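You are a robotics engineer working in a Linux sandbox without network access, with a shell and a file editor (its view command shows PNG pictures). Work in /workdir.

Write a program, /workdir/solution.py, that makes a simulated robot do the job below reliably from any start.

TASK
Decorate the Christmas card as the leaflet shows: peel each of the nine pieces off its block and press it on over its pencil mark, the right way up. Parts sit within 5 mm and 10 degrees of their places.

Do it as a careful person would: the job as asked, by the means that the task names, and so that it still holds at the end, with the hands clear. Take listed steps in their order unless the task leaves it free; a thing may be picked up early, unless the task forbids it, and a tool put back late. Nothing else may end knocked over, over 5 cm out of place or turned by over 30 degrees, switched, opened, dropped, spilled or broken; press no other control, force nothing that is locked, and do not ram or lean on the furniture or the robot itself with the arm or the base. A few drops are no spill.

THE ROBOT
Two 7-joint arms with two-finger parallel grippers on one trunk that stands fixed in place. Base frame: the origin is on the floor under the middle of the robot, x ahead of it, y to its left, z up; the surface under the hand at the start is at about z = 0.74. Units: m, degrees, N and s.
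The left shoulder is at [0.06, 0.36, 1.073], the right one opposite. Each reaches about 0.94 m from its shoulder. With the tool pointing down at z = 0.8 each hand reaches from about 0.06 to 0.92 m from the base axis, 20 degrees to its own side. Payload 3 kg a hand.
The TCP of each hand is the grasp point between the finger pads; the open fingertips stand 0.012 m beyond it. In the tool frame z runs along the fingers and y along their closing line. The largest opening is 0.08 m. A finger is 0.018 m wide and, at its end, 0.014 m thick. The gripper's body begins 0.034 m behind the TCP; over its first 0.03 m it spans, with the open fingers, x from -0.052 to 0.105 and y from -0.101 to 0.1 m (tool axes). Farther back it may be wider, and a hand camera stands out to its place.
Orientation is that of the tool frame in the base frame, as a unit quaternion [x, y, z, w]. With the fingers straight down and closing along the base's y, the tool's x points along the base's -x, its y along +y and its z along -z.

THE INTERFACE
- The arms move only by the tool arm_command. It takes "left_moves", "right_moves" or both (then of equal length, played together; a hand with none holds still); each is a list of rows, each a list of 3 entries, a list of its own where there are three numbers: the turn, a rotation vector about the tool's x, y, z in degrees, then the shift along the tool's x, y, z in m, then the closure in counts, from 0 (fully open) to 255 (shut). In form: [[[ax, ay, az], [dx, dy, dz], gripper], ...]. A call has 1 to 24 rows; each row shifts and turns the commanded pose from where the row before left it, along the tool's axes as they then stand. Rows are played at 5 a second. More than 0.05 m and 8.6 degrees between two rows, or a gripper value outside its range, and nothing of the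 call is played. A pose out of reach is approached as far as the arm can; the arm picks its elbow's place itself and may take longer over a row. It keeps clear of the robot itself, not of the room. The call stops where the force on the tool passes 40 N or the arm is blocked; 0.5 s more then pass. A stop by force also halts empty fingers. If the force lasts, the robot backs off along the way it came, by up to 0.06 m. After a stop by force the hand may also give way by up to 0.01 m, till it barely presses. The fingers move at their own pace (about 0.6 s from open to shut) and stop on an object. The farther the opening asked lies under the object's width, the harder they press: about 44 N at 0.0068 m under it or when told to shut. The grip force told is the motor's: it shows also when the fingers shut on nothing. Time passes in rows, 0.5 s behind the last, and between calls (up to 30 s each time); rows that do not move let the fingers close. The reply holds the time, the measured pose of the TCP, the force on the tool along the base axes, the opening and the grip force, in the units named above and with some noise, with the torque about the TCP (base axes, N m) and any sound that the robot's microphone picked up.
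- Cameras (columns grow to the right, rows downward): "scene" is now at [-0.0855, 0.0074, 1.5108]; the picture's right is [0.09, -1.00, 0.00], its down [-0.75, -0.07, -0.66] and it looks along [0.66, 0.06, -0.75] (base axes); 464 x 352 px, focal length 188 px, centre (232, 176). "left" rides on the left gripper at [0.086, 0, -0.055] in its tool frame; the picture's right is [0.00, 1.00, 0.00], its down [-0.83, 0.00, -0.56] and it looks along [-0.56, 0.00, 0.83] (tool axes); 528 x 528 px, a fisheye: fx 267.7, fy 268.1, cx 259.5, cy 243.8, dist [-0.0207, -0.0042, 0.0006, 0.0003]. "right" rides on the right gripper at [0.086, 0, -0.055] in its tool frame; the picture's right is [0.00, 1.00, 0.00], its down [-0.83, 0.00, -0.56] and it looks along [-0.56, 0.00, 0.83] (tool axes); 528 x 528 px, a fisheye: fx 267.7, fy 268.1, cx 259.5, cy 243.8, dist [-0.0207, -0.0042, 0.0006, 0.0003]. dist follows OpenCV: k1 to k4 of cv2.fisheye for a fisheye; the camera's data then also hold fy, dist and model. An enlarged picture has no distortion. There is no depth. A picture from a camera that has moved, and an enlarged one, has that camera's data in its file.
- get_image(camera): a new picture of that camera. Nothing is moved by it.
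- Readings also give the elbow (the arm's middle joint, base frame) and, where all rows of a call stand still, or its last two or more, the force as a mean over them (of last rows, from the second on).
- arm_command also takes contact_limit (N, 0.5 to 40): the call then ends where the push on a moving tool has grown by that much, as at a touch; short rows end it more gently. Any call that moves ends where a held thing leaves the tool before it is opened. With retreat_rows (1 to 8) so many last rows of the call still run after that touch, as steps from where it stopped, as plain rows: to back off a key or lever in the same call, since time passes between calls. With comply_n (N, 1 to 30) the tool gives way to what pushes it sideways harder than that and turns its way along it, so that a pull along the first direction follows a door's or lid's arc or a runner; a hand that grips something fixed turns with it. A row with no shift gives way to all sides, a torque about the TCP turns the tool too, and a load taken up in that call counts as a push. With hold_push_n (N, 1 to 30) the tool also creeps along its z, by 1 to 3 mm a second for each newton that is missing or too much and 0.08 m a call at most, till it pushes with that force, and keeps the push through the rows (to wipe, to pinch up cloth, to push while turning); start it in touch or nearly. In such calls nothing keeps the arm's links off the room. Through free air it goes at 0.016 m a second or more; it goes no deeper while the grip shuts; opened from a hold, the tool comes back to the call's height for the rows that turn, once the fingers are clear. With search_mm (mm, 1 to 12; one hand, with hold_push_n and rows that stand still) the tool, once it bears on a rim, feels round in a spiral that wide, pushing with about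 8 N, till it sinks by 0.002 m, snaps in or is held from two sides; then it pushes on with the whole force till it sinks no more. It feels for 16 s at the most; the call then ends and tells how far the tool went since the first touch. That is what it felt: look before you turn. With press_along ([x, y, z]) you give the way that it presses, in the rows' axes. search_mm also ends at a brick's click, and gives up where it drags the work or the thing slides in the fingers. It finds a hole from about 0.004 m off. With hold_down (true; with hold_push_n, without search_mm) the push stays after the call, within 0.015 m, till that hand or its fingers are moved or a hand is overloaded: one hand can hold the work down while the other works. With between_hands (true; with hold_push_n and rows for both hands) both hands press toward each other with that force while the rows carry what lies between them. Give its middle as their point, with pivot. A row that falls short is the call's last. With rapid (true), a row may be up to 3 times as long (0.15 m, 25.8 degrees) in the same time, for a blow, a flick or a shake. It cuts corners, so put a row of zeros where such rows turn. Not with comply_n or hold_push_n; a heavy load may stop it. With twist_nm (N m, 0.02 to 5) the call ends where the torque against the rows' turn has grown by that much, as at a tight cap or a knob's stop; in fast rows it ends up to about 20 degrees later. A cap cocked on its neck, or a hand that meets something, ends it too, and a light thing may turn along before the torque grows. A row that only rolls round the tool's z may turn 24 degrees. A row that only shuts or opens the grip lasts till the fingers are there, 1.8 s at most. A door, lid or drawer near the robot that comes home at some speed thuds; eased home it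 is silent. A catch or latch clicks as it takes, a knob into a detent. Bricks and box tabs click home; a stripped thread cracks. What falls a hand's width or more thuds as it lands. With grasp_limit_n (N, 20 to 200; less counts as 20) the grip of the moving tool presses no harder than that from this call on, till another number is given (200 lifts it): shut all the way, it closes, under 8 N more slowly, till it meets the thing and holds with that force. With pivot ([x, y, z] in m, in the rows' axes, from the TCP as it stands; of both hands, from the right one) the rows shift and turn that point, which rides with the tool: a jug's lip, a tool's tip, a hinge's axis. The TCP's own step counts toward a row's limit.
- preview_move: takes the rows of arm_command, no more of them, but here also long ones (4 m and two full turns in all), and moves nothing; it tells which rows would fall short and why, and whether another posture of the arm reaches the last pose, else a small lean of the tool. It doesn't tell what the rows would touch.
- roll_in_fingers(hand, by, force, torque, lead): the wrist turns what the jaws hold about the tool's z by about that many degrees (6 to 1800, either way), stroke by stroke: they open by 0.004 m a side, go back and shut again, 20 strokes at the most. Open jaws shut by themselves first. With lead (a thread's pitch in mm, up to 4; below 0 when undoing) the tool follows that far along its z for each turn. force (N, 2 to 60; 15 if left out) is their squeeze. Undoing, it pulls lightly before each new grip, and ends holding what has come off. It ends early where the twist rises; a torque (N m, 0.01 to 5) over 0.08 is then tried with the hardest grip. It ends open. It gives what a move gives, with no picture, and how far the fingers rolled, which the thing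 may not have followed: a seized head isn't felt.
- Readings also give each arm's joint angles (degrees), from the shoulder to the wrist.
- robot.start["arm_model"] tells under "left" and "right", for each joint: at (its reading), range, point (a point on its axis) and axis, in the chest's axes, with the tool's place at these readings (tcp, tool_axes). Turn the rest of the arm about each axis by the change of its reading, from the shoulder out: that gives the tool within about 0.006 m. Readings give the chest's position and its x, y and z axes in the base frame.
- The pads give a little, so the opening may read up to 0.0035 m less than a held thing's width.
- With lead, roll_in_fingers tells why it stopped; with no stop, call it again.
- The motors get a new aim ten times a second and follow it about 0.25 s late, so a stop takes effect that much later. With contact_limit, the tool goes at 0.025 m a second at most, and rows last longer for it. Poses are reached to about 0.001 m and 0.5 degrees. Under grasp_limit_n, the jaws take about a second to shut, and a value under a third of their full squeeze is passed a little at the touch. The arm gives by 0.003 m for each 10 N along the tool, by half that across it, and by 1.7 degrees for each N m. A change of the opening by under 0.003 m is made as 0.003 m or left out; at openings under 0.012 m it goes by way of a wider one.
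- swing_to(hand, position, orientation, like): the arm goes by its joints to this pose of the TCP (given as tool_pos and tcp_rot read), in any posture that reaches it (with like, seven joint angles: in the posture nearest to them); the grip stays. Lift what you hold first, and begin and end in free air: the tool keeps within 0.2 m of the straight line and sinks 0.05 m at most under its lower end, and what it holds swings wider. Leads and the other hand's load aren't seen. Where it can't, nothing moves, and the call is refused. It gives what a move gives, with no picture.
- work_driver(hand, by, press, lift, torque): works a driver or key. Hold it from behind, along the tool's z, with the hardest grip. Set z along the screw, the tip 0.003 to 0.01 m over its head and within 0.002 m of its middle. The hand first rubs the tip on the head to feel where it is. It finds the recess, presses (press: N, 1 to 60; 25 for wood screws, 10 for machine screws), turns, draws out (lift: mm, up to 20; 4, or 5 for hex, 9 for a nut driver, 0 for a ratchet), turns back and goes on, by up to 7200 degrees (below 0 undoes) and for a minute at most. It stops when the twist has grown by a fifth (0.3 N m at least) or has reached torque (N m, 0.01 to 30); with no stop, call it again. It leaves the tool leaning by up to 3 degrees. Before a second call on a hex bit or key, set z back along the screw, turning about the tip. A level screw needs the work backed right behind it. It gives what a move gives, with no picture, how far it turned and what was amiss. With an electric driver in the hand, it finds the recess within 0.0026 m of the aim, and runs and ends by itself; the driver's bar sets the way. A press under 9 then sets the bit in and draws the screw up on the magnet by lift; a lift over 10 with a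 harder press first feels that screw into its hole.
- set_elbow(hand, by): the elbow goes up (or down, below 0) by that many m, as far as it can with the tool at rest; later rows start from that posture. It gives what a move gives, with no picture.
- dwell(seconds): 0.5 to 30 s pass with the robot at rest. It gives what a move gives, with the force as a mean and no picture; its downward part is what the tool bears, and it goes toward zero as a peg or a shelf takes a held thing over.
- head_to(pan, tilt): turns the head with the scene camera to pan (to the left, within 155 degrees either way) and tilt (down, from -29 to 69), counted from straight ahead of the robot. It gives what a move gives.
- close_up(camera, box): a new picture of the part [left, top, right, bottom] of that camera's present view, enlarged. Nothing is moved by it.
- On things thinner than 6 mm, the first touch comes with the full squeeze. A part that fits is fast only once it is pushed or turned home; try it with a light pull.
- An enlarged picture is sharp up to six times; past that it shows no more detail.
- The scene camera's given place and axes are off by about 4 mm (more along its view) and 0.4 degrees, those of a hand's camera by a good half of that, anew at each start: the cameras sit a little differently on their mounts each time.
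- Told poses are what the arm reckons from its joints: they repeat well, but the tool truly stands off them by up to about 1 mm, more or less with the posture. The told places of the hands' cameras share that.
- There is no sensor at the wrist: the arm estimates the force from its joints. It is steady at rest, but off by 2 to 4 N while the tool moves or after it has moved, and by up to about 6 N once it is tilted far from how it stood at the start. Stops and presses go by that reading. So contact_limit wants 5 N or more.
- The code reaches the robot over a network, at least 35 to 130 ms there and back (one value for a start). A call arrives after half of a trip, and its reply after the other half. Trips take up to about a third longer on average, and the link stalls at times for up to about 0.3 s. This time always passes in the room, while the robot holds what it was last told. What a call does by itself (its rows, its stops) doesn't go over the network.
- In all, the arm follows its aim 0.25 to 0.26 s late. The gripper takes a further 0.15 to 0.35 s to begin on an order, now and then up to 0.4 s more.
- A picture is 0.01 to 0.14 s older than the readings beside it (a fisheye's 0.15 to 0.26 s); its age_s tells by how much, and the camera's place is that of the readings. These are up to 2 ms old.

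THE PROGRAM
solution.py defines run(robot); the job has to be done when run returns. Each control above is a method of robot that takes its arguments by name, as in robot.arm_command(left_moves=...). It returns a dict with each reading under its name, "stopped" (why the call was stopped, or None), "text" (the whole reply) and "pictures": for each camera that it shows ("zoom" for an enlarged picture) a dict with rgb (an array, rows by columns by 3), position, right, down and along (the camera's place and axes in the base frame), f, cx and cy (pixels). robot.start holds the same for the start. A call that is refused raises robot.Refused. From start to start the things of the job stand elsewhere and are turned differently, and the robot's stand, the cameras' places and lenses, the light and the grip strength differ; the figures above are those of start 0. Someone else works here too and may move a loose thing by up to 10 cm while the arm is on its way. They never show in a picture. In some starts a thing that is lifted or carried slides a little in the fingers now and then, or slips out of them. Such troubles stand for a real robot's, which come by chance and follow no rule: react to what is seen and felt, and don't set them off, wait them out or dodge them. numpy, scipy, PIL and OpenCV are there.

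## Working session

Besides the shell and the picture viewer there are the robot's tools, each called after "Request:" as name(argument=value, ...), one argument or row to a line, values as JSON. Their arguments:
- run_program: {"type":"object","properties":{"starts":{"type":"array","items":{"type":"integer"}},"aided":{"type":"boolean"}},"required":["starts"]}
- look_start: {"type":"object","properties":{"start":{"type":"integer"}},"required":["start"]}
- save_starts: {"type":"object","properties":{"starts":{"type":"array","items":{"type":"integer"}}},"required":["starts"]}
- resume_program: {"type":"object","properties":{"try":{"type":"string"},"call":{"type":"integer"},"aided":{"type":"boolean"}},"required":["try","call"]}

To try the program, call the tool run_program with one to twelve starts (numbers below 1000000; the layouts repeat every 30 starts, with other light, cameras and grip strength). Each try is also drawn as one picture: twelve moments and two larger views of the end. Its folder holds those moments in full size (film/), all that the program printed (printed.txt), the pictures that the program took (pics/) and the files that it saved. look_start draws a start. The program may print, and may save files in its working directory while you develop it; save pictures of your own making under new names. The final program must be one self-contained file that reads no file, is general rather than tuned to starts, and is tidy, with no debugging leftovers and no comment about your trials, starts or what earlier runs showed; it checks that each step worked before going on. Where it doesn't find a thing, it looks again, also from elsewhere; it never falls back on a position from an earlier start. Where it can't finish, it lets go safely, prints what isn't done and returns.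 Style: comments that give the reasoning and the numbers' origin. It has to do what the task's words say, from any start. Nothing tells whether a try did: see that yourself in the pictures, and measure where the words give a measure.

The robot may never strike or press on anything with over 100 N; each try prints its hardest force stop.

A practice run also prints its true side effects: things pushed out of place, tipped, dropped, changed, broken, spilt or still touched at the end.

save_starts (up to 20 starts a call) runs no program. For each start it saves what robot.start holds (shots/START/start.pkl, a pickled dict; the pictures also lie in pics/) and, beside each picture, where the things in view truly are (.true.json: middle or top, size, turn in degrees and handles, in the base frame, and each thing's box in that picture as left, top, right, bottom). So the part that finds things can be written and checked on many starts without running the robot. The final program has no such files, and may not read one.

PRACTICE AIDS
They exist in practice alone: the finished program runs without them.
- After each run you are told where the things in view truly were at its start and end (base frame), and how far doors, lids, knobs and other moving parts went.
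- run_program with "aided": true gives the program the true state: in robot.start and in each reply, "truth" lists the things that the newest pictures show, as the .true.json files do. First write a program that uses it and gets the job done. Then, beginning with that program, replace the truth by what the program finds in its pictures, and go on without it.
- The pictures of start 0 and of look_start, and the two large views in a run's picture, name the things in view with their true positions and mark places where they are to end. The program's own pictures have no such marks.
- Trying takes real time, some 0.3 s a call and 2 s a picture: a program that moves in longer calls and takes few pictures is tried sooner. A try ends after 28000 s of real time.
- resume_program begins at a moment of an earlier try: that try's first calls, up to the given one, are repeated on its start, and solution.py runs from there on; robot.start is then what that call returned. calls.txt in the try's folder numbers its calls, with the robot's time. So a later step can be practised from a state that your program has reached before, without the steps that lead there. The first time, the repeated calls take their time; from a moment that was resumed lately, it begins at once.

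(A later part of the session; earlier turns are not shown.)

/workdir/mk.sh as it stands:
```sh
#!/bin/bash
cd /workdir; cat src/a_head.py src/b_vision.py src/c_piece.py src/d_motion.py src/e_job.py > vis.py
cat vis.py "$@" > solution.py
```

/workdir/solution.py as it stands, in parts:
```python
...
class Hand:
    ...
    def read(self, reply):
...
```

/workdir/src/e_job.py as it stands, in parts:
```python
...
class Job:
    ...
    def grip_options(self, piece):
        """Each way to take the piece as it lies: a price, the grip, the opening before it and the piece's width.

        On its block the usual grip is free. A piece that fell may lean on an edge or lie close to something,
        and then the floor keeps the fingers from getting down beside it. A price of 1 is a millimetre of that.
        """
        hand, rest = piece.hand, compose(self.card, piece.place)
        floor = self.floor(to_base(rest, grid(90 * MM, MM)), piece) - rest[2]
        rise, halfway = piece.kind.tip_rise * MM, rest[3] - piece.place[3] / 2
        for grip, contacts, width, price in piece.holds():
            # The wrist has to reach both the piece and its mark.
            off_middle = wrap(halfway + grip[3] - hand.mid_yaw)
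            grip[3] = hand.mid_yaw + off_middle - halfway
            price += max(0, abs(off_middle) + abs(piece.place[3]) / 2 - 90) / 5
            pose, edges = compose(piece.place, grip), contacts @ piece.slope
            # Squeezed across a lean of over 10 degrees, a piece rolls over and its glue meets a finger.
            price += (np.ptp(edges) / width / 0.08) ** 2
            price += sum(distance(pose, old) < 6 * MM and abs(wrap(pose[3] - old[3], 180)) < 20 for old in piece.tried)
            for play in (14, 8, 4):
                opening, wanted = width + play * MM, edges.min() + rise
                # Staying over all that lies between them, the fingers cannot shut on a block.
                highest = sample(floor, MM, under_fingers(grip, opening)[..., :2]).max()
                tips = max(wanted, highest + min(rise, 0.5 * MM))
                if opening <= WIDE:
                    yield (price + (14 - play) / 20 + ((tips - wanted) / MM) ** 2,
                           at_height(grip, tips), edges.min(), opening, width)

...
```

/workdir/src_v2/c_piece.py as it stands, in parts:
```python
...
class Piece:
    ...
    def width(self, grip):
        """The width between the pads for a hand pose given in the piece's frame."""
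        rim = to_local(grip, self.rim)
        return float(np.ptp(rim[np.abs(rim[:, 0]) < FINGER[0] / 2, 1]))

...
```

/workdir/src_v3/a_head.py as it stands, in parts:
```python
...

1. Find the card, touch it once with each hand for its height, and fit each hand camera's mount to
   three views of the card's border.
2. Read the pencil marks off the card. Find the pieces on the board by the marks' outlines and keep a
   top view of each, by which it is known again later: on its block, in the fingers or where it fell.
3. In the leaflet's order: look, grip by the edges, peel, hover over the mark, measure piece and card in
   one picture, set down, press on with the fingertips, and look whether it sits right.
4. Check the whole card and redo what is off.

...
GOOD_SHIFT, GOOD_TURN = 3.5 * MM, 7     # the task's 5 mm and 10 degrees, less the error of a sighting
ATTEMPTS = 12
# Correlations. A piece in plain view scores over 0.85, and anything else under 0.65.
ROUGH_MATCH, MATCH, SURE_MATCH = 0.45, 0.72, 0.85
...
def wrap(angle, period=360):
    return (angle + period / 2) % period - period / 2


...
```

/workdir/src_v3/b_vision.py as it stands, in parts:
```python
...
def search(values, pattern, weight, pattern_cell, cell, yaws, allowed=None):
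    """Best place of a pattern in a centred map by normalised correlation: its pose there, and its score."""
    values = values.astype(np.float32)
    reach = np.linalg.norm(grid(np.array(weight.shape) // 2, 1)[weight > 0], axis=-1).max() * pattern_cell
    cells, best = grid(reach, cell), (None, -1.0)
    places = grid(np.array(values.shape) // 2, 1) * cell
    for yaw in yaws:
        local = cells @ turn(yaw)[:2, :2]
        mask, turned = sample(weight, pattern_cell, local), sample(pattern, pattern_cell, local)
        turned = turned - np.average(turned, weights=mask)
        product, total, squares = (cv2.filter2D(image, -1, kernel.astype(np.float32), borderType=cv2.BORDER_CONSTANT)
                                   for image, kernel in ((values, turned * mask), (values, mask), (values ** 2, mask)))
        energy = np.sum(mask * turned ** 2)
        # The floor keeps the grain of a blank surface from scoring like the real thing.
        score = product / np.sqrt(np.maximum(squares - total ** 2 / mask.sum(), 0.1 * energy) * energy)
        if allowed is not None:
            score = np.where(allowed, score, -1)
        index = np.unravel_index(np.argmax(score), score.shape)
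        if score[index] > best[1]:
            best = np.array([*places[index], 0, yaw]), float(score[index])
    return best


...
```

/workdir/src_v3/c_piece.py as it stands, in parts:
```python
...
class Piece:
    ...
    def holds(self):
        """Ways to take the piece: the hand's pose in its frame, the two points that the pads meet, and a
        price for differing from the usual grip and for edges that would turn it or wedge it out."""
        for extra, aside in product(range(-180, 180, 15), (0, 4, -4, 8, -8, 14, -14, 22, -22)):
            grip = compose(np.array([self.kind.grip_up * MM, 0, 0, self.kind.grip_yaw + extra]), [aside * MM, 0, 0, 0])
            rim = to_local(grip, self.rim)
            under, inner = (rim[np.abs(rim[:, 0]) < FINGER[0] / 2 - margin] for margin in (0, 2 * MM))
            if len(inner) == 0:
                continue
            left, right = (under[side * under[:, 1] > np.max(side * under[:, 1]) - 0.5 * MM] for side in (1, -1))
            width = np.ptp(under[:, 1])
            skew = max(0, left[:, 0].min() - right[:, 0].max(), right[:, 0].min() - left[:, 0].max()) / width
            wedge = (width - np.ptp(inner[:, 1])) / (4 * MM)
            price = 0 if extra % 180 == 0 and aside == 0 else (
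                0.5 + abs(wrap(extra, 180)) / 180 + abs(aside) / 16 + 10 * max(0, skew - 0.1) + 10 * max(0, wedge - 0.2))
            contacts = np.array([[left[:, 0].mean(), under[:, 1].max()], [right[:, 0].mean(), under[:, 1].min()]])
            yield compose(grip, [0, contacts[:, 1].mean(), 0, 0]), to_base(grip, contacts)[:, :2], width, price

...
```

View /workdir/v/panels.png

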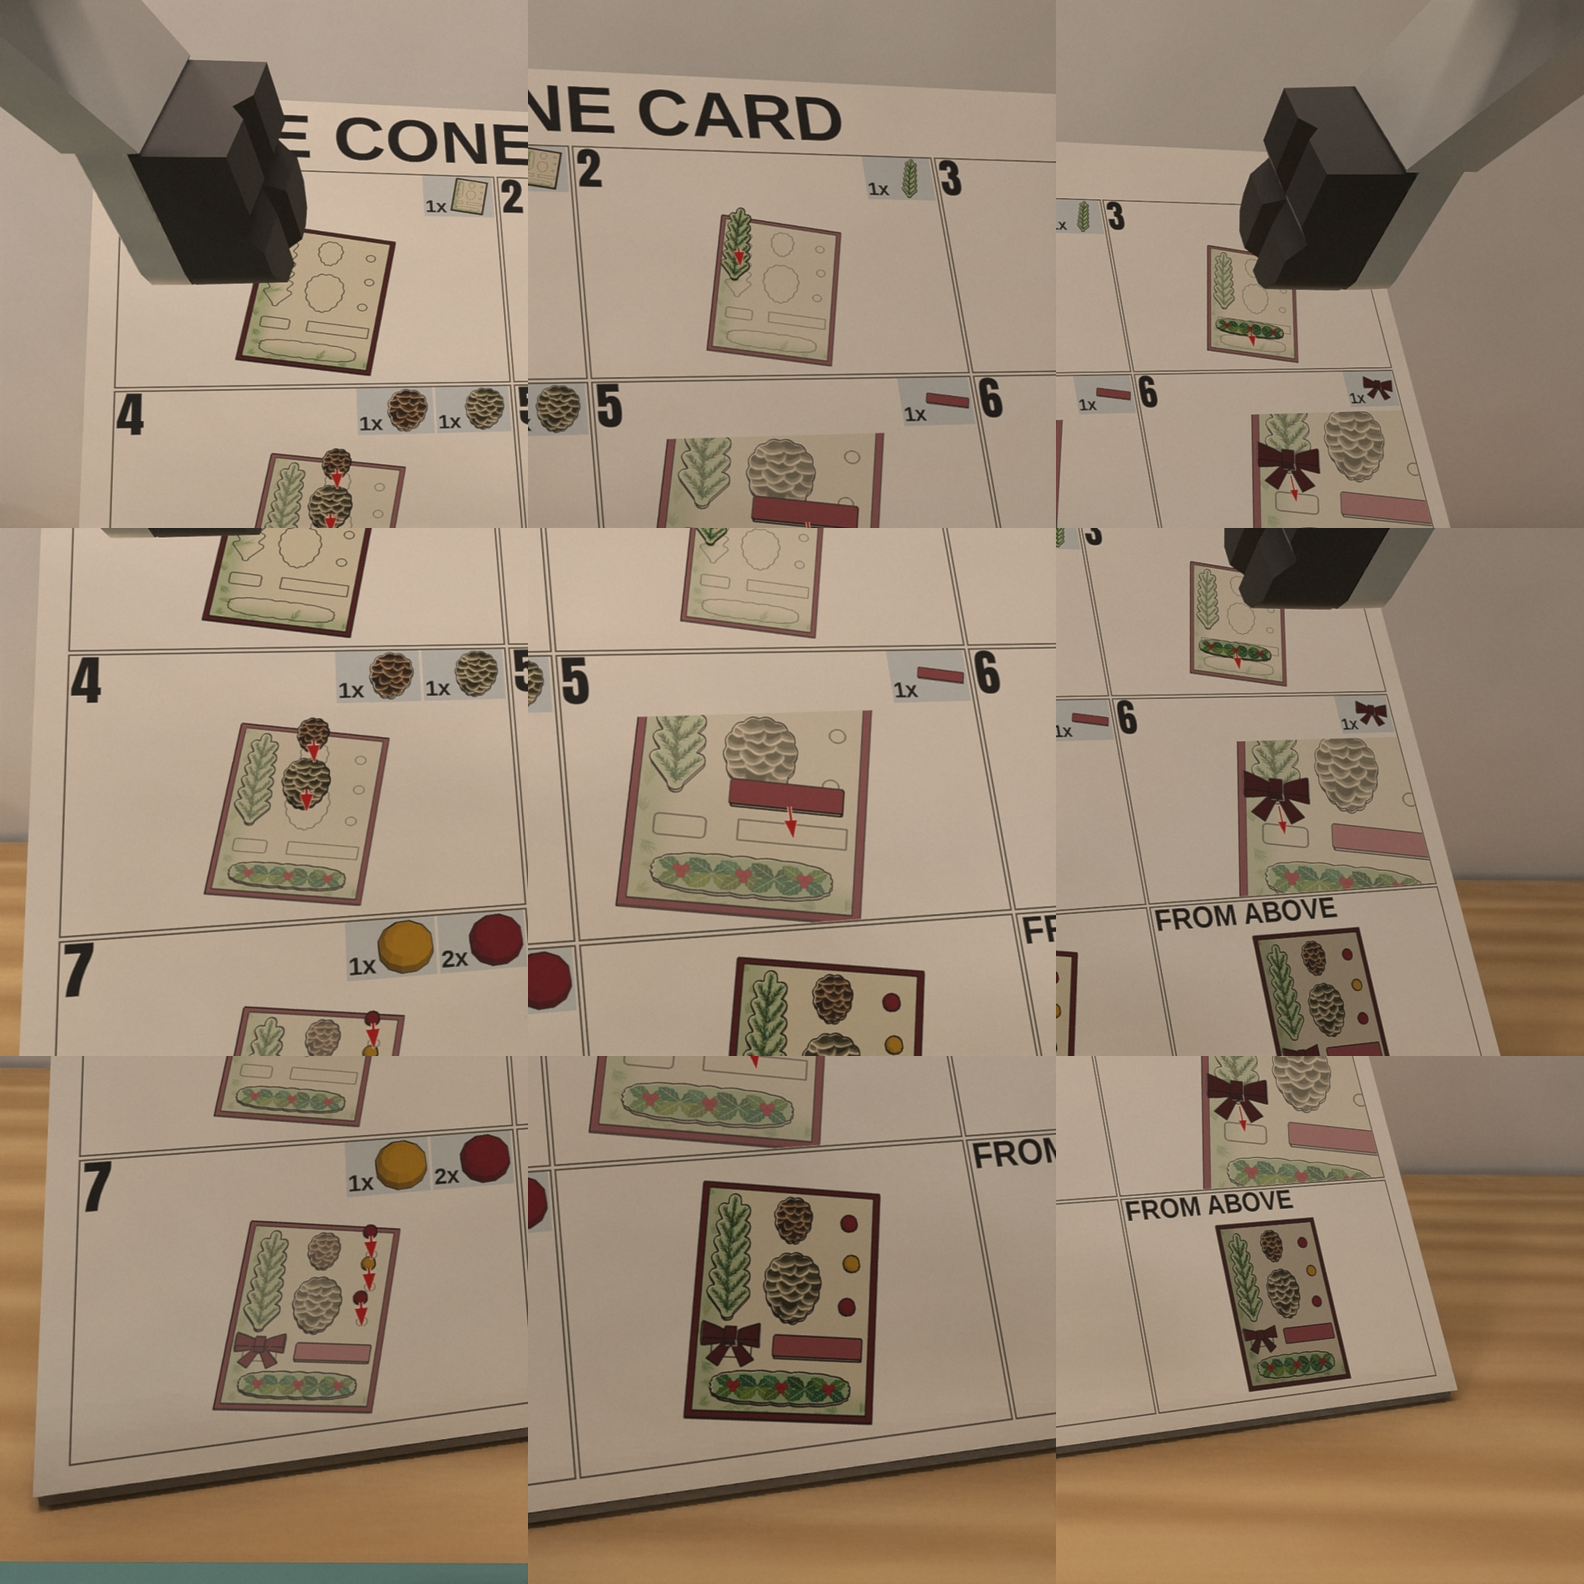

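```bash
cd /workdir && python - <<'EOF'
import re
def sub(p,a,b):
    s=open(p).read(); assert s.count(a)==1,(p,a,s.count(a)); open(p,'w').write(s.replace(a,b))
sub('src/a_head.py','''1. Find the card, touch it once with each hand for its height, and fit each hand camera's mount to
   three views of the card's border.''','''1. Find the card, touch it with each hand for its height, and fit each hand camera's mount to three
   views of the card's border.''')
sub('src/a_head.py','''3. In the leaflet's order: look, grip by the edges, peel, hover over the mark, measure piece and card in
   one picture, set down, press on with the fingertips, and look whether it sits right.
''','''3. Take the pieces in the leaflet's order: look where a piece is, do what it needs, and look again.
   Off its mark, it is gripped by its edges, peeled off, measured against the card and set down. On its
   mark, it is pressed on with the fingertips. The same loop fetches a piece that has slipped and follows
   a board that was moved.
''')
sub('src/a_head.py','''ATTEMPTS = 12
''','''ATTEMPTS = 12               # looks at a piece: three if all goes well, the rest to fetch it after a fall
''')
sub('src/b_vision.py','''        product, total, squares = (cv2.filter2D(image, -1, kernel.astype(np.float32), borderType=cv2.BORDER_CONSTANT)''',
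'''        overlap, total, squares = (cv2.filter2D(image, -1, kernel.astype(np.float32), borderType=cv2.BORDER_CONSTANT)''')
sub('src/b_vision.py','score = product / np.sqrt','score = overlap / np.sqrt')
sub('src/c_piece.py','''        """Ways to take the piece: the hand's pose in its frame, the two points that the pads meet, and a
        price for differing from the usual grip and for edges that would turn it or wedge it out."""''',
'''        """Ways to take the piece: the hand's pose in its frame, the two points that the pads meet, the width
        between them, and a price for an unusual grip and for edges that would turn it or wedge it out."""''')
sub('src/c_piece.py','''            price = 0 if extra % 180 == 0 and aside == 0 else (
                0.5 + abs(wrap(extra, 180)) / 180 + abs(aside) / 16 + 10 * max(0, skew - 0.1) + 10 * max(0, wedge - 0.2))
''','''            unusual = abs(wrap(extra, 180)) / 180 + abs(aside) / 16
            price = 0.5 + unusual + 10 * (max(0, skew - 0.1) + max(0, wedge - 0.2)) if unusual else 0
''')
sub('src/e_job.py','''        """Each way to take the piece as it lies: a price, the grip, the opening before it and the piece's width.
''','''        """Each way to take the piece as it lies: a price, the grip, the height of the lower of the gripped
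        edges, the opening before the grip and the piece's width.
''')
EOF
./mk.sh; awk 'length>120 {print FILENAME": "FNR": "length}' solution.py; python -m pyflakes solution.py 2>&1 | head; python - <<'EOF'
import ast,re,collections
s=open('/workdir/solution.py').read(); t=ast.parse(s)
names=collections.Counter(re.findall(r'[A-Za-z_]\w*',re.sub(r'#.*','',s)))
defs=[n.name for n in ast.walk(t) if isinstance(n,(ast.FunctionDef,ast.ClassDef))]
defs+=[x.id for n in t.body if isinstance(n,ast.Assign) for tg in n.targets for x in ast.walk(tg) if isinstance(x,ast.Name)]
defs+=[x.attr for x in ast.walk(t) if isinstance(x,ast.Attribute) and isinstance(x.ctx,ast.Store)]
print('used once:',sorted({d for d in defs if names[d]<2}))
for f in ast.walk(t):
    if isinstance(f,ast.FunctionDef):
        st={x.id for x in ast.walk(f) if isinstance(x,ast.Name) and isinstance(x.ctx,ast.Store)}|{a.arg for a in f.args.args}
        ld={x.id for x in ast.walk(f) if isinstance(x,ast.Name) and isinstance(x.ctx,ast.Load)}
        if st-ld-{'_','self'}: print(f.name,st-ld)
print(len(s.split('\n')),'lines')
EOF
grep -n -i "trial\|start [0-9]\|earlier\|debug\|open(\|truth\|pickle" solution.py
```

```text
python3.13: No module named pyflakes
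used once: []
1055 lines
308:    """The card's pose from its border, starting within 10 mm of the truth; None if it is not there."""
539:        def misses(trial):
540:            change[free] = trial
547:        def slopes(trial):
548:            here = misses(trial)
549:            return np.column_stack([(misses(trial + nudge) - here) / 0.05 for nudge in 0.05 * np.eye(len(free))])
```

```bash
cd /workdir && sed -i 's/\btrial\b/guess/g' src/c_piece.py && sed -i "s/starting within 10 mm of the truth; None/from a guess good to 10 mm; None/" src/b_vision.py && ./mk.sh && cp solution.py final_v1.py && ls runs/041_start6 runs/041_start6/film | head -40; head -c 600 runs/041_start6/printed.txt; grep -n "from a guess" solution.py; sed -n 1,20p solution.py
```

```text
runs/041_start6:
calls.txt
film
film.png
log.pkl
log.txt
pics
printed.txt
solution.py

runs/041_start6/film:
00_0s.png
01_16s.png
02_35s.png
03_66s.png
04_86s.png
05_107s.png
06_127s.png
07_152s.png
08_181s.png
09_226s.png
10_267s.png
11_309s.png
All nine pieces are on their marks.
308:    """The card's pose from its border, from a guess good to 10 mm; None if it is not there."""
"""Decorates the Christmas card: peels nine pieces off their blocks and presses them on their pencil marks.

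1. Find the card, touch it with each hand for its height, and fit each hand camera's mount to three
   views of the card's border.
2. Read the pencil marks off the card. Find the pieces on the board by the marks' outlines and keep a
   top view of each, by which it is known again later: on its block, in the fingers or where it fell.
3. Take the pieces in the leaflet's order: look where a piece is, do what it needs, and look again.
   Off its mark, it is gripped by its edges, peeled off, measured against the card and set down. On its
   mark, it is pressed on with the fingertips. The same loop fetches a piece that has slipped and follows
   a board that was moved.
4. Check the whole card and redo what is off.

A pose is (x, y, z, yaw): metres in the base frame and degrees. Yaw 0 is the right way up as the robot
sees it, so a thing's own x runs up the card and its own y to the left.
"""
from dataclasses import dataclass
from itertools import product

import cv2
import numpy as np
```

Request:
run_program(
  starts=[1000,1001,1002,1003,1004,1005,1006,1007,1008,1009,1010,1011],
)

```text
start 1000: the program ran to its end; ended at 258 s after 174 calls; force stops 0; side effects: none; picture: runs/042_start1000/film.png
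truly, at the start (base frame, m): fir twig middle [0.49, 0.225, 0.761], turned -90.0 degrees; holly garland middle [0.365, -0.175, 0.761], turned -90.0 degrees; large pine cone middle [0.52, 0.155, 0.761], turned -110.0 degrees; small pine cone middle [0.43, 0.155, 0.761], turned -65.0 degrees; greeting strip middle [0.43, -0.175, 0.761], turned -84.0 degrees; wired ribbon bow middle [0.36, 0.19, 0.764], turned -100.0 degrees; red jewel middle [0.505, -0.175, 0.762], turned -90.0 degrees; gold jewel middle [0.505, -0.13, 0.762], turned -90.0 degrees; red jewel middle [0.505, -0.22, 0.762], turned -90.0 degrees; leaflet middle [0.734, 0.011, 0.873], turned -83.0 degrees; card blank middle [0.46, 0.01, 0.76], turned -90.0 degrees; teal project board middle [0.45, 0.01, 0.751], turned -90.0 degrees
truly, at the end (base frame, m): fir twig middle [0.491, 0.051, 0.763], turned -88.0 degrees; holly garland middle [0.393, 0.009, 0.763], turned -90.0 degrees; large pine cone middle [0.468, 0.005, 0.763], turned -90.0 degrees; small pine cone middle [0.522, 0.006, 0.763], turned -90.0 degrees; greeting strip middle [0.424, -0.014, 0.763], turned -90.0 degrees; wired ribbon bow middle [0.422, 0.046, 0.766], turned -88.0 degrees; red jewel middle [0.458, -0.034, 0.764], turned -90.0 degrees; gold jewel middle [0.491, -0.036, 0.764], turned -91.0 degrees; red jewel middle [0.524, -0.033, 0.764], turned -90.0 degrees; card blank middle [0.46, 0.01, 0.76], turned -90.0 degrees; teal project board middle [0.45, 0.01, 0.751], turned -90.0 degrees; leaflet middle [0.734, 0.011, 0.873], turned -83.0 degrees; folded red t-shirt middle [0.445, 0.705, 0.771], turned -89.0 degrees; folded red t-shirt middle [0.455, 0.71, 0.75], turned -91.0 degrees
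All nine pieces are on their marks.

start 1001: the program ran to its end; ended at 245 s after 174 calls; force stops 0; side effects: none; picture: runs/042_start1001/film.png
truly, at the start (base frame, m): fir twig middle [0.64, 0.225, 0.761], turned -90.0 degrees; holly garland middle [0.515, -0.175, 0.761], turned -90.0 degrees; large pine cone middle [0.67, 0.155, 0.761], turned -110.0 degrees; small pine cone middle [0.58, 0.155, 0.761], turned -65.0 degrees; greeting strip middle [0.58, -0.175, 0.761], turned -84.0 degrees; wired ribbon bow middle [0.51, 0.19, 0.764], turned -100.0 degrees; red jewel middle [0.655, -0.175, 0.762], turned -90.0 degrees; gold jewel middle [0.655, -0.13, 0.762], turned -90.0 degrees; red jewel middle [0.655, -0.22, 0.762], turned -90.0 degrees; card blank middle [0.61, 0.01, 0.76], turned -90.0 degrees; teal project board middle [0.6, 0.01, 0.751], turned -90.0 degrees; leaflet middle [0.901, 0.046, 0.873], turned -83.0 degrees
truly, at the end (base frame, m): fir twig middle [0.639, 0.052, 0.763], turned -87.0 degrees; holly garland middle [0.542, 0.01, 0.763], turned -90.0 degrees; large pine cone middle [0.618, 0.006, 0.763], turned -90.0 degrees; small pine cone middle [0.673, 0.007, 0.763], turned -91.0 degrees; greeting strip middle [0.573, -0.013, 0.763], turned -90.0 degrees; wired ribbon bow middle [0.573, 0.047, 0.766], turned -90.0 degrees; red jewel middle [0.607, -0.033, 0.764], turned -90.0 degrees; gold jewel middle [0.641, -0.035, 0.764], turned -90.0 degrees; red jewel middle [0.672, -0.031, 0.764], turned -89.0 degrees; card blank middle [0.61, 0.011, 0.76], turned -90.0 degrees; teal project board middle [0.6, 0.01, 0.751], turned -90.0 degrees; leaflet middle [0.901, 0.046, 0.873], turned -83.0 degrees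; folded red t-shirt middle [0.595, 0.705, 0.771], turned -89.0 degrees; folded red t-shirt middle [0.605, 0.709, 0.75], turned -91.0 degrees
All nine pieces are on their marks.

start 1002: the program ran to its end; ended at 239 s after 174 calls; force stops 0; side effects: none; picture: runs/042_start1002/film.png
truly, at the start (base frame, m): fir twig middle [0.64, 0.275, 0.761], turned -90.0 degrees; holly garland middle [0.515, -0.125, 0.761], turned -90.0 degrees; large pine cone middle [0.67, 0.205, 0.761], turned -110.0 degrees; small pine cone middle [0.58, 0.205, 0.761], turned -65.0 degrees; greeting strip middle [0.58, -0.125, 0.761], turned -84.0 degrees; wired ribbon bow middle [0.51, 0.24, 0.764], turned -100.0 degrees; red jewel middle [0.655, -0.125, 0.762], turned -90.0 degrees; gold jewel middle [0.655, -0.08, 0.762], turned -90.0 degrees; red jewel middle [0.655, -0.17, 0.762], turned -90.0 degrees; card blank middle [0.61, 0.06, 0.76], turned -90.0 degrees; teal project board middle [0.6, 0.06, 0.751], turned -90.0 degrees
truly, at the end (base frame, m): fir twig middle [0.64, 0.102, 0.763], turned -88.0 degrees; holly garland middle [0.543, 0.06, 0.763], turned -90.0 degrees; large pine cone middle [0.619, 0.055, 0.763], turned -89.0 degrees; small pine cone middle [0.671, 0.058, 0.763], turned -90.0 degrees; greeting strip middle [0.574, 0.037, 0.763], turned -90.0 degrees; wired ribbon bow middle [0.573, 0.096, 0.766], turned -91.0 degrees; red jewel middle [0.607, 0.017, 0.764], turned -90.0 degrees; gold jewel middle [0.641, 0.014, 0.764], turned -90.0 degrees; red jewel middle [0.673, 0.019, 0.764], turned -89.0 degrees; card blank middle [0.61, 0.06, 0.76], turned -90.0 degrees; teal project board middle [0.601, 0.06, 0.751], turned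 -90.0 degrees; leaflet middle [0.897, 0.037, 0.873], turned -91.0 degrees; folded red t-shirt middle [0.595, 0.755, 0.771], turned -89.0 degrees; folded red t-shirt middle [0.605, 0.759, 0.75], turned -91.0 degrees
All nine pieces are on their marks.

start 1003: the program ran to its end; ended at 239 s after 174 calls; force stops 0; side effects: none; picture: runs/042_start1003/film.png
truly, at the start (base frame, m): fir twig middle [0.54, 0.275, 0.761], turned -90.0 degrees; holly garland middle [0.415, -0.125, 0.761], turned -90.0 degrees; large pine cone middle [0.57, 0.205, 0.761], turned -110.0 degrees; small pine cone middle [0.48, 0.205, 0.761], turned -65.0 degrees; greeting strip middle [0.48, -0.125, 0.761], turned -84.0 degrees; wired ribbon bow middle [0.41, 0.24, 0.764], turned -100.0 degrees; red jewel middle [0.555, -0.125, 0.762], turned -90.0 degrees; gold jewel middle [0.555, -0.08, 0.762], turned -90.0 degrees; red jewel middle [0.555, -0.17, 0.762], turned -90.0 degrees; leaflet middle [0.789, 0.082, 0.873], turned -93.0 degrees; card blank middle [0.51, 0.06, 0.76], turned -90.0 degrees; teal project board middle [0.5, 0.06, 0.751], turned -90.0 degrees
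truly, at the end (base frame, m): fir twig middle [0.542, 0.101, 0.763], turned -88.0 degrees; holly garland middle [0.444, 0.059, 0.763], turned -90.0 degrees; large pine cone middle [0.518, 0.056, 0.763], turned -89.0 degrees; small pine cone middle [0.571, 0.057, 0.763], turned -90.0 degrees; greeting strip middle [0.473, 0.036, 0.763], turned -89.0 degrees; wired ribbon bow middle [0.472, 0.097, 0.766], turned -87.0 degrees; red jewel middle [0.574, 0.017, 0.764], turned -90.0 degrees; gold jewel middle [0.542, 0.013, 0.764], turned -91.0 degrees; red jewel middle [0.508, 0.016, 0.764], turned -90.0 degrees; card blank middle [0.511, 0.06, 0.76], turned -90.0 degrees; teal project board middle [0.5, 0.06, 0.751], turned -90.0 degrees; leaflet middle [0.789, 0.082, 0.873], turned -93.0 degrees; folded red t-shirt middle [0.495, 0.756, 0.771], turned -89.0 degrees; folded red t-shirt middle [0.505, 0.76, 0.75], turned -91.0 degrees
All nine pieces are on their marks.

start 1004: the program ran to its end; ended at 235 s after 176 calls; force stops 0; side effects: none; picture: runs/042_start1004/film.png
truly, at the start (base frame, m): fir twig middle [0.54, 0.125, 0.761], turned -90.0 degrees; holly garland middle [0.415, -0.275, 0.761], turned -90.0 degrees; large pine cone middle [0.57, 0.055, 0.761], turned -110.0 degrees; small pine cone middle [0.48, 0.055, 0.761], turned -65.0 degrees; greeting strip middle [0.48, -0.275, 0.761], turned -84.0 degrees; wired ribbon bow middle [0.41, 0.09, 0.764], turned -100.0 degrees; red jewel middle [0.555, -0.275, 0.762], turned -90.0 degrees; gold jewel middle [0.555, -0.23, 0.762], turned -90.0 degrees; red jewel middle [0.555, -0.32, 0.762], turned -90.0 degrees; leaflet middle [0.788, -0.089, 0.873], turned -98.0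 degrees; card blank middle [0.51, -0.09, 0.76], turned -90.0 degrees; teal project board middle [0.5, -0.09, 0.751], turned -90.0 degrees
truly, at the end (base frame, m): fir twig middle [0.54, -0.049, 0.763], turned -88.0 degrees; holly garland middle [0.442, -0.089, 0.763], turned -91.0 degrees; large pine cone middle [0.518, -0.093, 0.763], turned -90.0 degrees; small pine cone middle [0.567, -0.093, 0.763], turned -91.0 degrees; greeting strip middle [0.472, -0.114, 0.763], turned -91.0 degrees; wired ribbon bow middle [0.472, -0.053, 0.766], turned -90.0 degrees; red jewel middle [0.506, -0.134, 0.764], turned -90.0 degrees; gold jewel middle [0.539, -0.135, 0.764], turned -91.0 degrees; red jewel middle [0.573, -0.132, 0.764], turned -91.0 degrees; card blank middle [0.51, -0.09, 0.76], turned -90.0 degrees; teal project board middle [0.5, -0.09, 0.751], turned -90.0 degrees; leaflet middle [0.788, -0.089, 0.873], turned -98.0 degrees; folded red t-shirt middle [0.495, 0.605, 0.771], turned -89.0 degrees; folded red t-shirt middle [0.505, 0.609, 0.75], turned -91.0 degrees
All nine pieces are on their marks.

start 1005: the program ran to its end; ended at 234 s after 174 calls; force stops 0; side effects: none; picture: runs/042_start1005/film.png
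truly, at the start (base frame, m): fir twig middle [0.49, 0.275, 0.761], turned -90.0 degrees; holly garland middle [0.365, -0.125, 0.761], turned -90.0 degrees; large pine cone middle [0.52, 0.205, 0.761], turned -110.0 degrees; small pine cone middle [0.43, 0.205, 0.761], turned -65.0 degrees; greeting strip middle [0.43, -0.125, 0.761], turned -84.0 degrees; wired ribbon bow middle [0.36, 0.24, 0.764], turned -100.0 degrees; red jewel middle [0.505, -0.125, 0.762], turned -90.0 degrees; gold jewel middle [0.505, -0.08, 0.762], turned -90.0 degrees; red jewel middle [0.505, -0.17, 0.762], turned -90.0 degrees; leaflet middle [0.743, 0.117, 0.873], turned -98.0 degrees; card blank middle [0.46, 0.06, 0.76], turned -90.0 degrees; teal project board middle [0.45, 0.06, 0.751], turned -90.0 degrees
truly, at the end (base frame, m): fir twig middle [0.491, 0.101, 0.763], turned -88.0 degrees; holly garland middle [0.393, 0.06, 0.763], turned -90.0 degrees; large pine cone middle [0.47, 0.055, 0.763], turned -89.0 degrees; small pine cone middle [0.522, 0.057, 0.763], turned -91.0 degrees; greeting strip middle [0.425, 0.036, 0.763], turned -90.0 degrees; wired ribbon bow middle [0.424, 0.096, 0.766], turned -90.0 degrees; red jewel middle [0.459, 0.017, 0.764], turned -90.0 degrees; gold jewel middle [0.493, 0.015, 0.764], turned -89.0 degrees; red jewel middle [0.525, 0.018, 0.764], turned -90.0 degrees; card blank middle [0.461, 0.06, 0.76], turned -90.0 degrees; leaflet middle [0.743, 0.117, 0.873], turned -98.0 degrees; teal project board middle [0.451, 0.06, 0.751], turned -90.0 degrees; folded red t-shirt middle [0.445, 0.755, 0.771], turned -89.0 degrees; folded red t-shirt middle [0.455, 0.76, 0.75], turned -91.0 degrees
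All nine pieces are on their marks.

start 1006: the program ran to its end; ended at 254 s after 174 calls; force stops 0; side effects: none; picture: runs/042_start1006/film.png
truly, at the start (base frame, m): fir twig middle [0.64, 0.275, 0.761], turned -90.0 degrees; holly garland middle [0.515, -0.125, 0.761], turned -90.0 degrees; large pine cone middle [0.67, 0.205, 0.761], turned -110.0 degrees; small pine cone middle [0.58, 0.205, 0.761], turned -65.0 degrees; greeting strip middle [0.58, -0.125, 0.761], turned -84.0 degrees; wired ribbon bow middle [0.51, 0.24, 0.764], turned -100.0 degrees; red jewel middle [0.655, -0.125, 0.762], turned -90.0 degrees; gold jewel middle [0.655, -0.08, 0.762], turned -90.0 degrees; red jewel middle [0.655, -0.17, 0.762], turned -90.0 degrees; card blank middle [0.61, 0.06, 0.76], turned -90.0 degrees; teal project board middle [0.6, 0.06, 0.751], turned -90.0 degrees; leaflet middle [0.877, 0.096, 0.873], turned -86.0 degrees
truly, at the end (base frame, m): fir twig middle [0.64, 0.102, 0.763], turned -88.0 degrees; holly garland middle [0.542, 0.061, 0.763], turned -91.0 degrees; large pine cone middle [0.617, 0.057, 0.763], turned -89.0 degrees; small pine cone middle [0.669, 0.057, 0.763], turned -90.0 degrees; greeting strip middle [0.57, 0.037, 0.763], turned -92.0 degrees; wired ribbon bow middle [0.571, 0.098, 0.766], turned -90.0 degrees; red jewel middle [0.603, 0.016, 0.764], turned -91.0 degrees; gold jewel middle [0.637, 0.014, 0.764], turned -90.0 degrees; red jewel middle [0.669, 0.018, 0.764], turned -91.0 degrees; card blank middle [0.609, 0.061, 0.76], turned -90.0 degrees; teal project board middle [0.599, 0.06, 0.751], turned -90.0 degrees; leaflet middle [0.877, 0.096, 0.873], turned -86.0 degrees;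 folded red t-shirt middle [0.595, 0.756, 0.771], turned -89.0 degrees; folded red t-shirt middle [0.605, 0.76, 0.75], turned -91.0 degrees
All nine pieces are on their marks.

start 1007: the program ran to its end; ended at 241 s after 174 calls; force stops 0; side effects: none; picture: runs/042_start1007/film.png
truly, at the start (base frame, m): fir twig middle [0.49, 0.225, 0.761], turned -90.0 degrees; holly garland middle [0.365, -0.175, 0.761], turned -90.0 degrees; large pine cone middle [0.52, 0.155, 0.761], turned -110.0 degrees; small pine cone middle [0.43, 0.155, 0.761], turned -65.0 degrees; greeting strip middle [0.43, -0.175, 0.761], turned -84.0 degrees; wired ribbon bow middle [0.36, 0.19, 0.764], turned -100.0 degrees; red jewel middle [0.505, -0.175, 0.762], turned -90.0 degrees; gold jewel middle [0.505, -0.13, 0.762], turned -90.0 degrees; red jewel middle [0.505, -0.22, 0.762], turned -90.0 degrees; card blank middle [0.46, 0.01, 0.76], turned -90.0 degrees; teal project board middle [0.45, 0.01, 0.751], turned -90.0 degrees; leaflet middle [0.755, 0.062, 0.873], turned -85.0 degrees
truly, at the end (base frame, m): fir twig middle [0.49, 0.051, 0.763], turned -88.0 degrees; holly garland middle [0.393, 0.011, 0.763], turned -90.0 degrees; large pine cone middle [0.469, 0.004, 0.763], turned -89.0 degrees; small pine cone middle [0.522, 0.007, 0.763], turned -91.0 degrees; greeting strip middle [0.424, -0.014, 0.763], turned -91.0 degrees; wired ribbon bow middle [0.422, 0.046, 0.766], turned -91.0 degrees; red jewel middle [0.456, -0.035, 0.764], turned -90.0 degrees; gold jewel middle [0.491, -0.036, 0.764], turned -90.0 degrees; red jewel middle [0.524, -0.033, 0.764], turned -90.0 degrees; card blank middle [0.461, 0.01, 0.76], turned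 -90.0 degrees; teal project board middle [0.45, 0.01, 0.751], turned -90.0 degrees; leaflet middle [0.755, 0.062, 0.873], turned -85.0 degrees; folded red t-shirt middle [0.445, 0.705, 0.771], turned -89.0 degrees; folded red t-shirt middle [0.455, 0.709, 0.75], turned -91.0 degrees
All nine pieces are on their marks.

start 1008: the program ran to its end; ended at 237 s after 174 calls; force stops 0; side effects: none; picture: runs/042_start1008/film.png
truly, at the start (base frame, m): fir twig middle [0.64, 0.275, 0.761], turned -90.0 degrees; holly garland middle [0.515, -0.125, 0.761], turned -90.0 degrees; large pine cone middle [0.67, 0.205, 0.761], turned -110.0 degrees; small pine cone middle [0.58, 0.205, 0.761], turned -65.0 degrees; greeting strip middle [0.58, -0.125, 0.761], turned -84.0 degrees; wired ribbon bow middle [0.51, 0.24, 0.764], turned -100.0 degrees; red jewel middle [0.655, -0.125, 0.762], turned -90.0 degrees; gold jewel middle [0.655, -0.08, 0.762], turned -90.0 degrees; red jewel middle [0.655, -0.17, 0.762], turned -90.0 degrees; card blank middle [0.61, 0.06, 0.76], turned -90.0 degrees; teal project board middle [0.6, 0.06, 0.751], turned -90.0 degrees
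truly, at the end (base frame, m): fir twig middle [0.64, 0.102, 0.763], turned -88.0 degrees; holly garland middle [0.542, 0.059, 0.763], turned -90.0 degrees; large pine cone middle [0.616, 0.056, 0.763], turned -90.0 degrees; small pine cone middle [0.67, 0.058, 0.763], turned -89.0 degrees; greeting strip middle [0.571, 0.037, 0.763], turned -90.0 degrees; wired ribbon bow middle [0.572, 0.096, 0.766], turned -92.0 degrees; red jewel middle [0.606, 0.018, 0.764], turned -90.0 degrees; gold jewel middle [0.639, 0.015, 0.764], turned -90.0 degrees; red jewel middle [0.671, 0.017, 0.764], turned -91.0 degrees; card blank middle [0.609, 0.061, 0.76], turned -90.0 degrees; teal project board middle [0.599, 0.061, 0.751], turned -90.0 degrees; leaflet middle [0.889, 0.04, 0.873], turned -96.0 degrees; folded red t-shirt middle [0.595, 0.756, 0.771], turned -89.0 degrees; folded red t-shirt middle [0.605, 0.76, 0.75], turned -91.0 degrees
All nine pieces are on their marks.

start 1009: the program ran to its end; ended at 253 s after 182 calls; force stops 0; side effects: none; picture: runs/042_start1009/film.png
truly, at the start (base frame, m): fir twig middle [0.59, 0.125, 0.761], turned -90.0 degrees; holly garland middle [0.465, -0.275, 0.761], turned -90.0 degrees; large pine cone middle [0.62, 0.055, 0.761], turned -110.0 degrees; small pine cone middle [0.53, 0.055, 0.761], turned -65.0 degrees; greeting strip middle [0.53, -0.275, 0.761], turned -84.0 degrees; wired ribbon bow middle [0.46, 0.09, 0.764], turned -100.0 degrees; card blank middle [0.56, -0.09, 0.76], turned -90.0 degrees; teal project board middle [0.55, -0.09, 0.751], turned -90.0 degrees
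truly, at the end (base frame, m): fir twig middle [0.59, -0.049, 0.763], turned -88.0 degrees; holly garland middle [0.492, -0.09, 0.763], turned -90.0 degrees; large pine cone middle [0.568, -0.093, 0.763], turned -90.0 degrees; small pine cone middle [0.62, -0.093, 0.763], turned -90.0 degrees; greeting strip middle [0.524, -0.113, 0.763], turned -92.0 degrees; wired ribbon bow middle [0.522, -0.054, 0.766], turned -91.0 degrees; red jewel middle [0.557, -0.133, 0.764], turned -90.0 degrees; gold jewel middle [0.591, -0.135, 0.764], turned -91.0 degrees; red jewel middle [0.624, -0.131, 0.764], turned -90.0 degrees; card blank middle [0.56, -0.089, 0.76], turned -90.0 degrees; teal project board middle [0.55, -0.09, 0.751], turned -90.0 degrees; leaflet middle [0.848, -0.066, 0.873], turned -83.0 degrees; folded red t-shirt middle [0.545, 0.605, 0.771], turned -89.0 degrees; folded red t-shirt middle [0.555, 0.609, 0.75], turned -91.0 degrees
All nine pieces are on their marks.

start 1010: the program ran to its end; ended at 238 s after 175 calls; force stops 0; side effects: none; picture: runs/042_start1010/film.png
truly, at the start (base frame, m): fir twig middle [0.64, 0.275, 0.761], turned -90.0 degrees; holly garland middle [0.515, -0.125, 0.761], turned -90.0 degrees; large pine cone middle [0.67, 0.205, 0.761], turned -110.0 degrees; small pine cone middle [0.58, 0.205, 0.761], turned -65.0 degrees; greeting strip middle [0.58, -0.125, 0.761], turned -84.0 degrees; wired ribbon bow middle [0.51, 0.24, 0.764], turned -100.0 degrees; red jewel middle [0.655, -0.125, 0.762], turned -90.0 degrees; gold jewel middle [0.655, -0.08, 0.762], turned -90.0 degrees; red jewel middle [0.655, -0.17, 0.762], turned -90.0 degrees; card blank middle [0.61, 0.06, 0.76],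 turned -90.0 degrees; teal project board middle [0.6, 0.06, 0.751], turned -90.0 degrees
truly, at the end (base frame, m): fir twig middle [0.643, 0.101, 0.763], turned -88.0 degrees; holly garland middle [0.545, 0.057, 0.763], turned -89.0 degrees; large pine cone middle [0.62, 0.055, 0.763], turned -89.0 degrees; small pine cone middle [0.673, 0.058, 0.763], turned -92.0 degrees; greeting strip middle [0.574, 0.037, 0.763], turned -89.0 degrees; wired ribbon bow middle [0.572, 0.096, 0.766], turned -91.0 degrees; red jewel middle [0.61, 0.015, 0.764], turned -91.0 degrees; gold jewel middle [0.642, 0.015, 0.764], turned -90.0 degrees; red jewel middle [0.676, 0.018, 0.764], turned -93.0 degrees; card blank middle [0.611, 0.06, 0.76], turned -90.0 degrees; teal project board middle [0.601, 0.06, 0.751], turned -90.0 degrees; leaflet middle [0.901, 0.08, 0.873], turned -97.0 degrees; folded red t-shirt middle [0.595, 0.755, 0.771], turned -89.0 degrees; folded red t-shirt middle [0.605, 0.759, 0.75], turned -91.0 degrees
All nine pieces are on their marks.

start 1011: the program ran to its end; ended at 236 s after 174 calls; force stops 0; side effects: none; picture: runs/042_start1011/film.png
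truly, at the start (base frame, m): fir twig middle [0.54, 0.225, 0.761], turned -90.0 degrees; holly garland middle [0.415, -0.175, 0.761], turned -90.0 degrees; large pine cone middle [0.57, 0.155, 0.761], turned -110.0 degrees; small pine cone middle [0.48, 0.155, 0.761], turned -65.0 degrees; greeting strip middle [0.48, -0.175, 0.761], turned -84.0 degrees; wired ribbon bow middle [0.41, 0.19, 0.764], turned -100.0 degrees; red jewel middle [0.555, -0.175, 0.762], turned -90.0 degrees; gold jewel middle [0.555, -0.13, 0.762], turned -90.0 degrees; red jewel middle [0.555, -0.22, 0.762], turned -90.0 degrees; leaflet middle [0.781, 0.024, 0.873], turned -97.0 degrees; card blank middle [0.51, 0.01, 0.76], turned -90.0 degrees; teal project board middle [0.5, 0.01, 0.751], turned -90.0 degrees
truly, at the end (base frame, m): fir twig middle [0.542, 0.052, 0.763], turned -89.0 degrees; holly garland middle [0.442, 0.011, 0.763], turned -90.0 degrees; large pine cone middle [0.519, 0.007, 0.763], turned -90.0 degrees; small pine cone middle [0.569, 0.009, 0.763], turned -90.0 degrees; greeting strip middle [0.474, -0.014, 0.763], turned -89.0 degrees; wired ribbon bow middle [0.472, 0.046, 0.766], turned -93.0 degrees; red jewel middle [0.507, -0.034, 0.764], turned -90.0 degrees; gold jewel middle [0.539, -0.036, 0.764], turned -90.0 degrees; red jewel middle [0.572, -0.033, 0.764], turned -91.0 degrees; card blank middle [0.51, 0.011, 0.76], turned -90.0 degrees; teal project board middle [0.5, 0.011, 0.751], turned -90.0 degrees; leaflet middle [0.781, 0.024, 0.873], turned -97.0 degrees; folded red t-shirt middle [0.495, 0.706, 0.771], turned -89.0 degrees; folded red t-shirt middle [0.505, 0.71, 0.75], turned -91.0 degrees
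All nine pieces are on their marks.
```

```bash
cd /workdir && cat > chk.py <<'EOF'
import numpy as np,sys
T=np.array([(30,40),(-68,0),(8,-4),(61,-2),(-37,-24),(-38,36),(-4,-43),(30,-45),(62,-42)])
N='twig garland Lcone Scone strip bow red gold red'.split()
E=[]
for l in open(sys.argv[1]):
    v=l.split(); p=np.array(v[1:],float).reshape(10,2); r=p[:9]-p[9]
    if r[6,0]>r[8,0]: r[[6,8]]=r[[8,6]]
    e=r-T; d=np.hypot(*e.T); E.append(e); print(v[0],d.round(1),'mean',e.mean(0).round(1))
E=np.array(E); print(dict(zip(N,E.mean(0).round(1).tolist()))); print(E.std(0).round(1).tolist())
EOF
cat > e042.txt <<'EOF'
1000 491 51 393 9 468 5 522 6 424 -14 422 46 458 -34 491 -36 524 -33 460 10
1001 639 52 542 10 618 6 673 7 573 -13 573 47 607 -33 641 -35 672 -31 610 11
1002 640 102 543 60 619 55 671 58 574 37 573 96 607 17 641 14 673 19 610 60
1003 542 101 444 59 518 56 571 57 473 36 472 97 574 17 542 13 508 16 511 60
1004 540 -49 442 -89 518 -93 567 -93 472 -114 472 -53 506 -134 539 -135 573 -132 510 -90
1005 491 101 393 60 470 55 522 57 425 36 424 96 459 17 493 15 525 18 461 60
1006 640 102 542 61 617 57 669 57 570 37 571 98 603 16 637 14 669 18 609 61
1007 490 51 393 11 469 4 522 7 424 -14 422 46 456 -35 491 -36 524 -33 461 10
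1008 640 102 542 59 616 56 670 58 571 37 572 96 606 18 639 15 671 17 609 61
1009 590 -49 492 -90 568 -93 620 -93 524 -113 522 -54 557 -133 591 -135 624 -131 560 -89
1010 643 101 545 57 620 55 673 58 574 37 572 96 610 15 642 15 676 18 611 60
1011 542 52 442 11 519 7 569 9 474 -14 472 46 507 -34 539 -36 572 -33 510 11
EOF
python chk.py e042.txt; python err.py 037; grep -l "left the tool" runs/042*/calls.txt; head -5 runs/042_start1009/calls.txt | cut -c1-200
```

```text
1000 [1.4 1.4 1.  2.2 1.  0.  2.2 1.4 2.2] mean [ 1.  -0.7]
1001 [1.4 1.  1.  2.8 0.  1.  1.4 1.4 0. ] mean [ 0.4 -0.6]
1002 [2.  1.  1.4 0.  1.4 1.  1.  1.4 1.4] mean [0.8 0.2]
1003 [1.4 1.4 1.  1.4 1.  1.4 1.4 2.2 1.4] mean [ 0.1 -0.4]
1004 [1.  1.  1.  4.1 1.  1.  1.  1.  1. ] mean [-0.6  0.2]
1005 [1.  0.  1.4 1.  1.  1.  2.  2.  2. ] mean [ 1.  -0.1]
1006 [1.4 1.  0.  2.2 2.  1.  2.8 2.8 2.2] mean [-0.8 -0.6]
1007 [1.4 1.  2.  1.  0.  1.  2.2 1.  1.4] mean [-0.2 -0.6]
1008 [1.4 2.2 1.4 1.  1.  1.4 1.  1.  2. ] mean [ 0.2 -0.8]
1009 [0.  1.  0.  2.2 1.  1.  1.4 1.4 2. ] mean [ 0.4 -0.7]
1010 [2.2 3.6 1.4 1.  1.  1.  3.6 1.  3. ] mean [ 1.3 -0.4]
1011 [2.2 0.  1.  2.  1.4 1.  2.2 2.2 2. ] mean [ 0.2 -0.8]
{'twig': [0.5, 1.0], 'garland': [0.6, -0.6], 'Lcone': [0.2, -0.6], 'Scone': [-0.4, -1.1], 'strip': [0.0, 0.1], 'bow': [0.1, 0.0], 'red': [0.9, -0.6], 'gold': [0.3, -1.0]}
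[[1.0, 0.4], [0.6, 1.1], [0.7, 0.8], [1.5, 0.8], [1.0, 0.5], [0.8, 0.7], [1.3, 0.8], [1.1, 0.7], [1.3, 0.9]]
fir twig         12 meas-true mean [ 0.1 -0.   0.1] sd [0.3 0.4 0.3] | true mean [0.4 0.9 2.1] sd [1.  0.3 0.3] max 2.2 3.0
holly garland    12 meas-true mean [ 0.2  0.1 -0. ] sd [0.4 0.5 0.2] | true mean [-0.6 -0.1  0. ] sd [1.2 1.  0. ] max 3.2 0.0
large pine cone  12 meas-true mean [ 0.   0.1 -0.2] sd [0.5 0.5 0.4] | true mean [ 0.2 -0.6  0.5] sd [0.8 1.  0.5] max 2.2 1.0
small pine cone  12 meas-true mean [ 0.3 -0.1  0.3] sd [0.5 0.3 0.7] | true mean [-0.2 -1.2 -0.3] sd [0.8 0.8 0.6] max 2.2 1.0
greeting strip   12 meas-true mean [-0.   0.2 -0.2] sd [0.5 0.5 0.6] | true mean [ 0.2 -0.1  0.1] sd [0.7 0.9 0.6] max 1.4 1.0
ribbon bow       12 meas-true mean [ 0.7  0.1 -0.4] sd [0.4 0.5 0.4] | true mean [-0.2 -0.3 -0.5] sd [0.4 0.6 1.4] max 2.2 2.0
red jewel        24 meas-true mean [ 0.4 -0.   0. ] sd [0.5 0.4 0.7] | true mean [-0.8 -0.6 -0. ] sd [1.3 0.7 0.7] max 3.6 1.0
gold jewel       12 meas-true mean [ 0.3 -0.  -1.2] sd [0.4 0.4 3.6] | true mean [-0.4 -0.2  1.2] sd [0.9 0.6 3.6] max 2.0 13.0
[0.5 0.  0.8 0. ]
1 4.1 s arm_command
2 4.2 s get_image
3 5.8 s arm_command
4 8.6 s arm_command
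5 9.3 s arm_command
```

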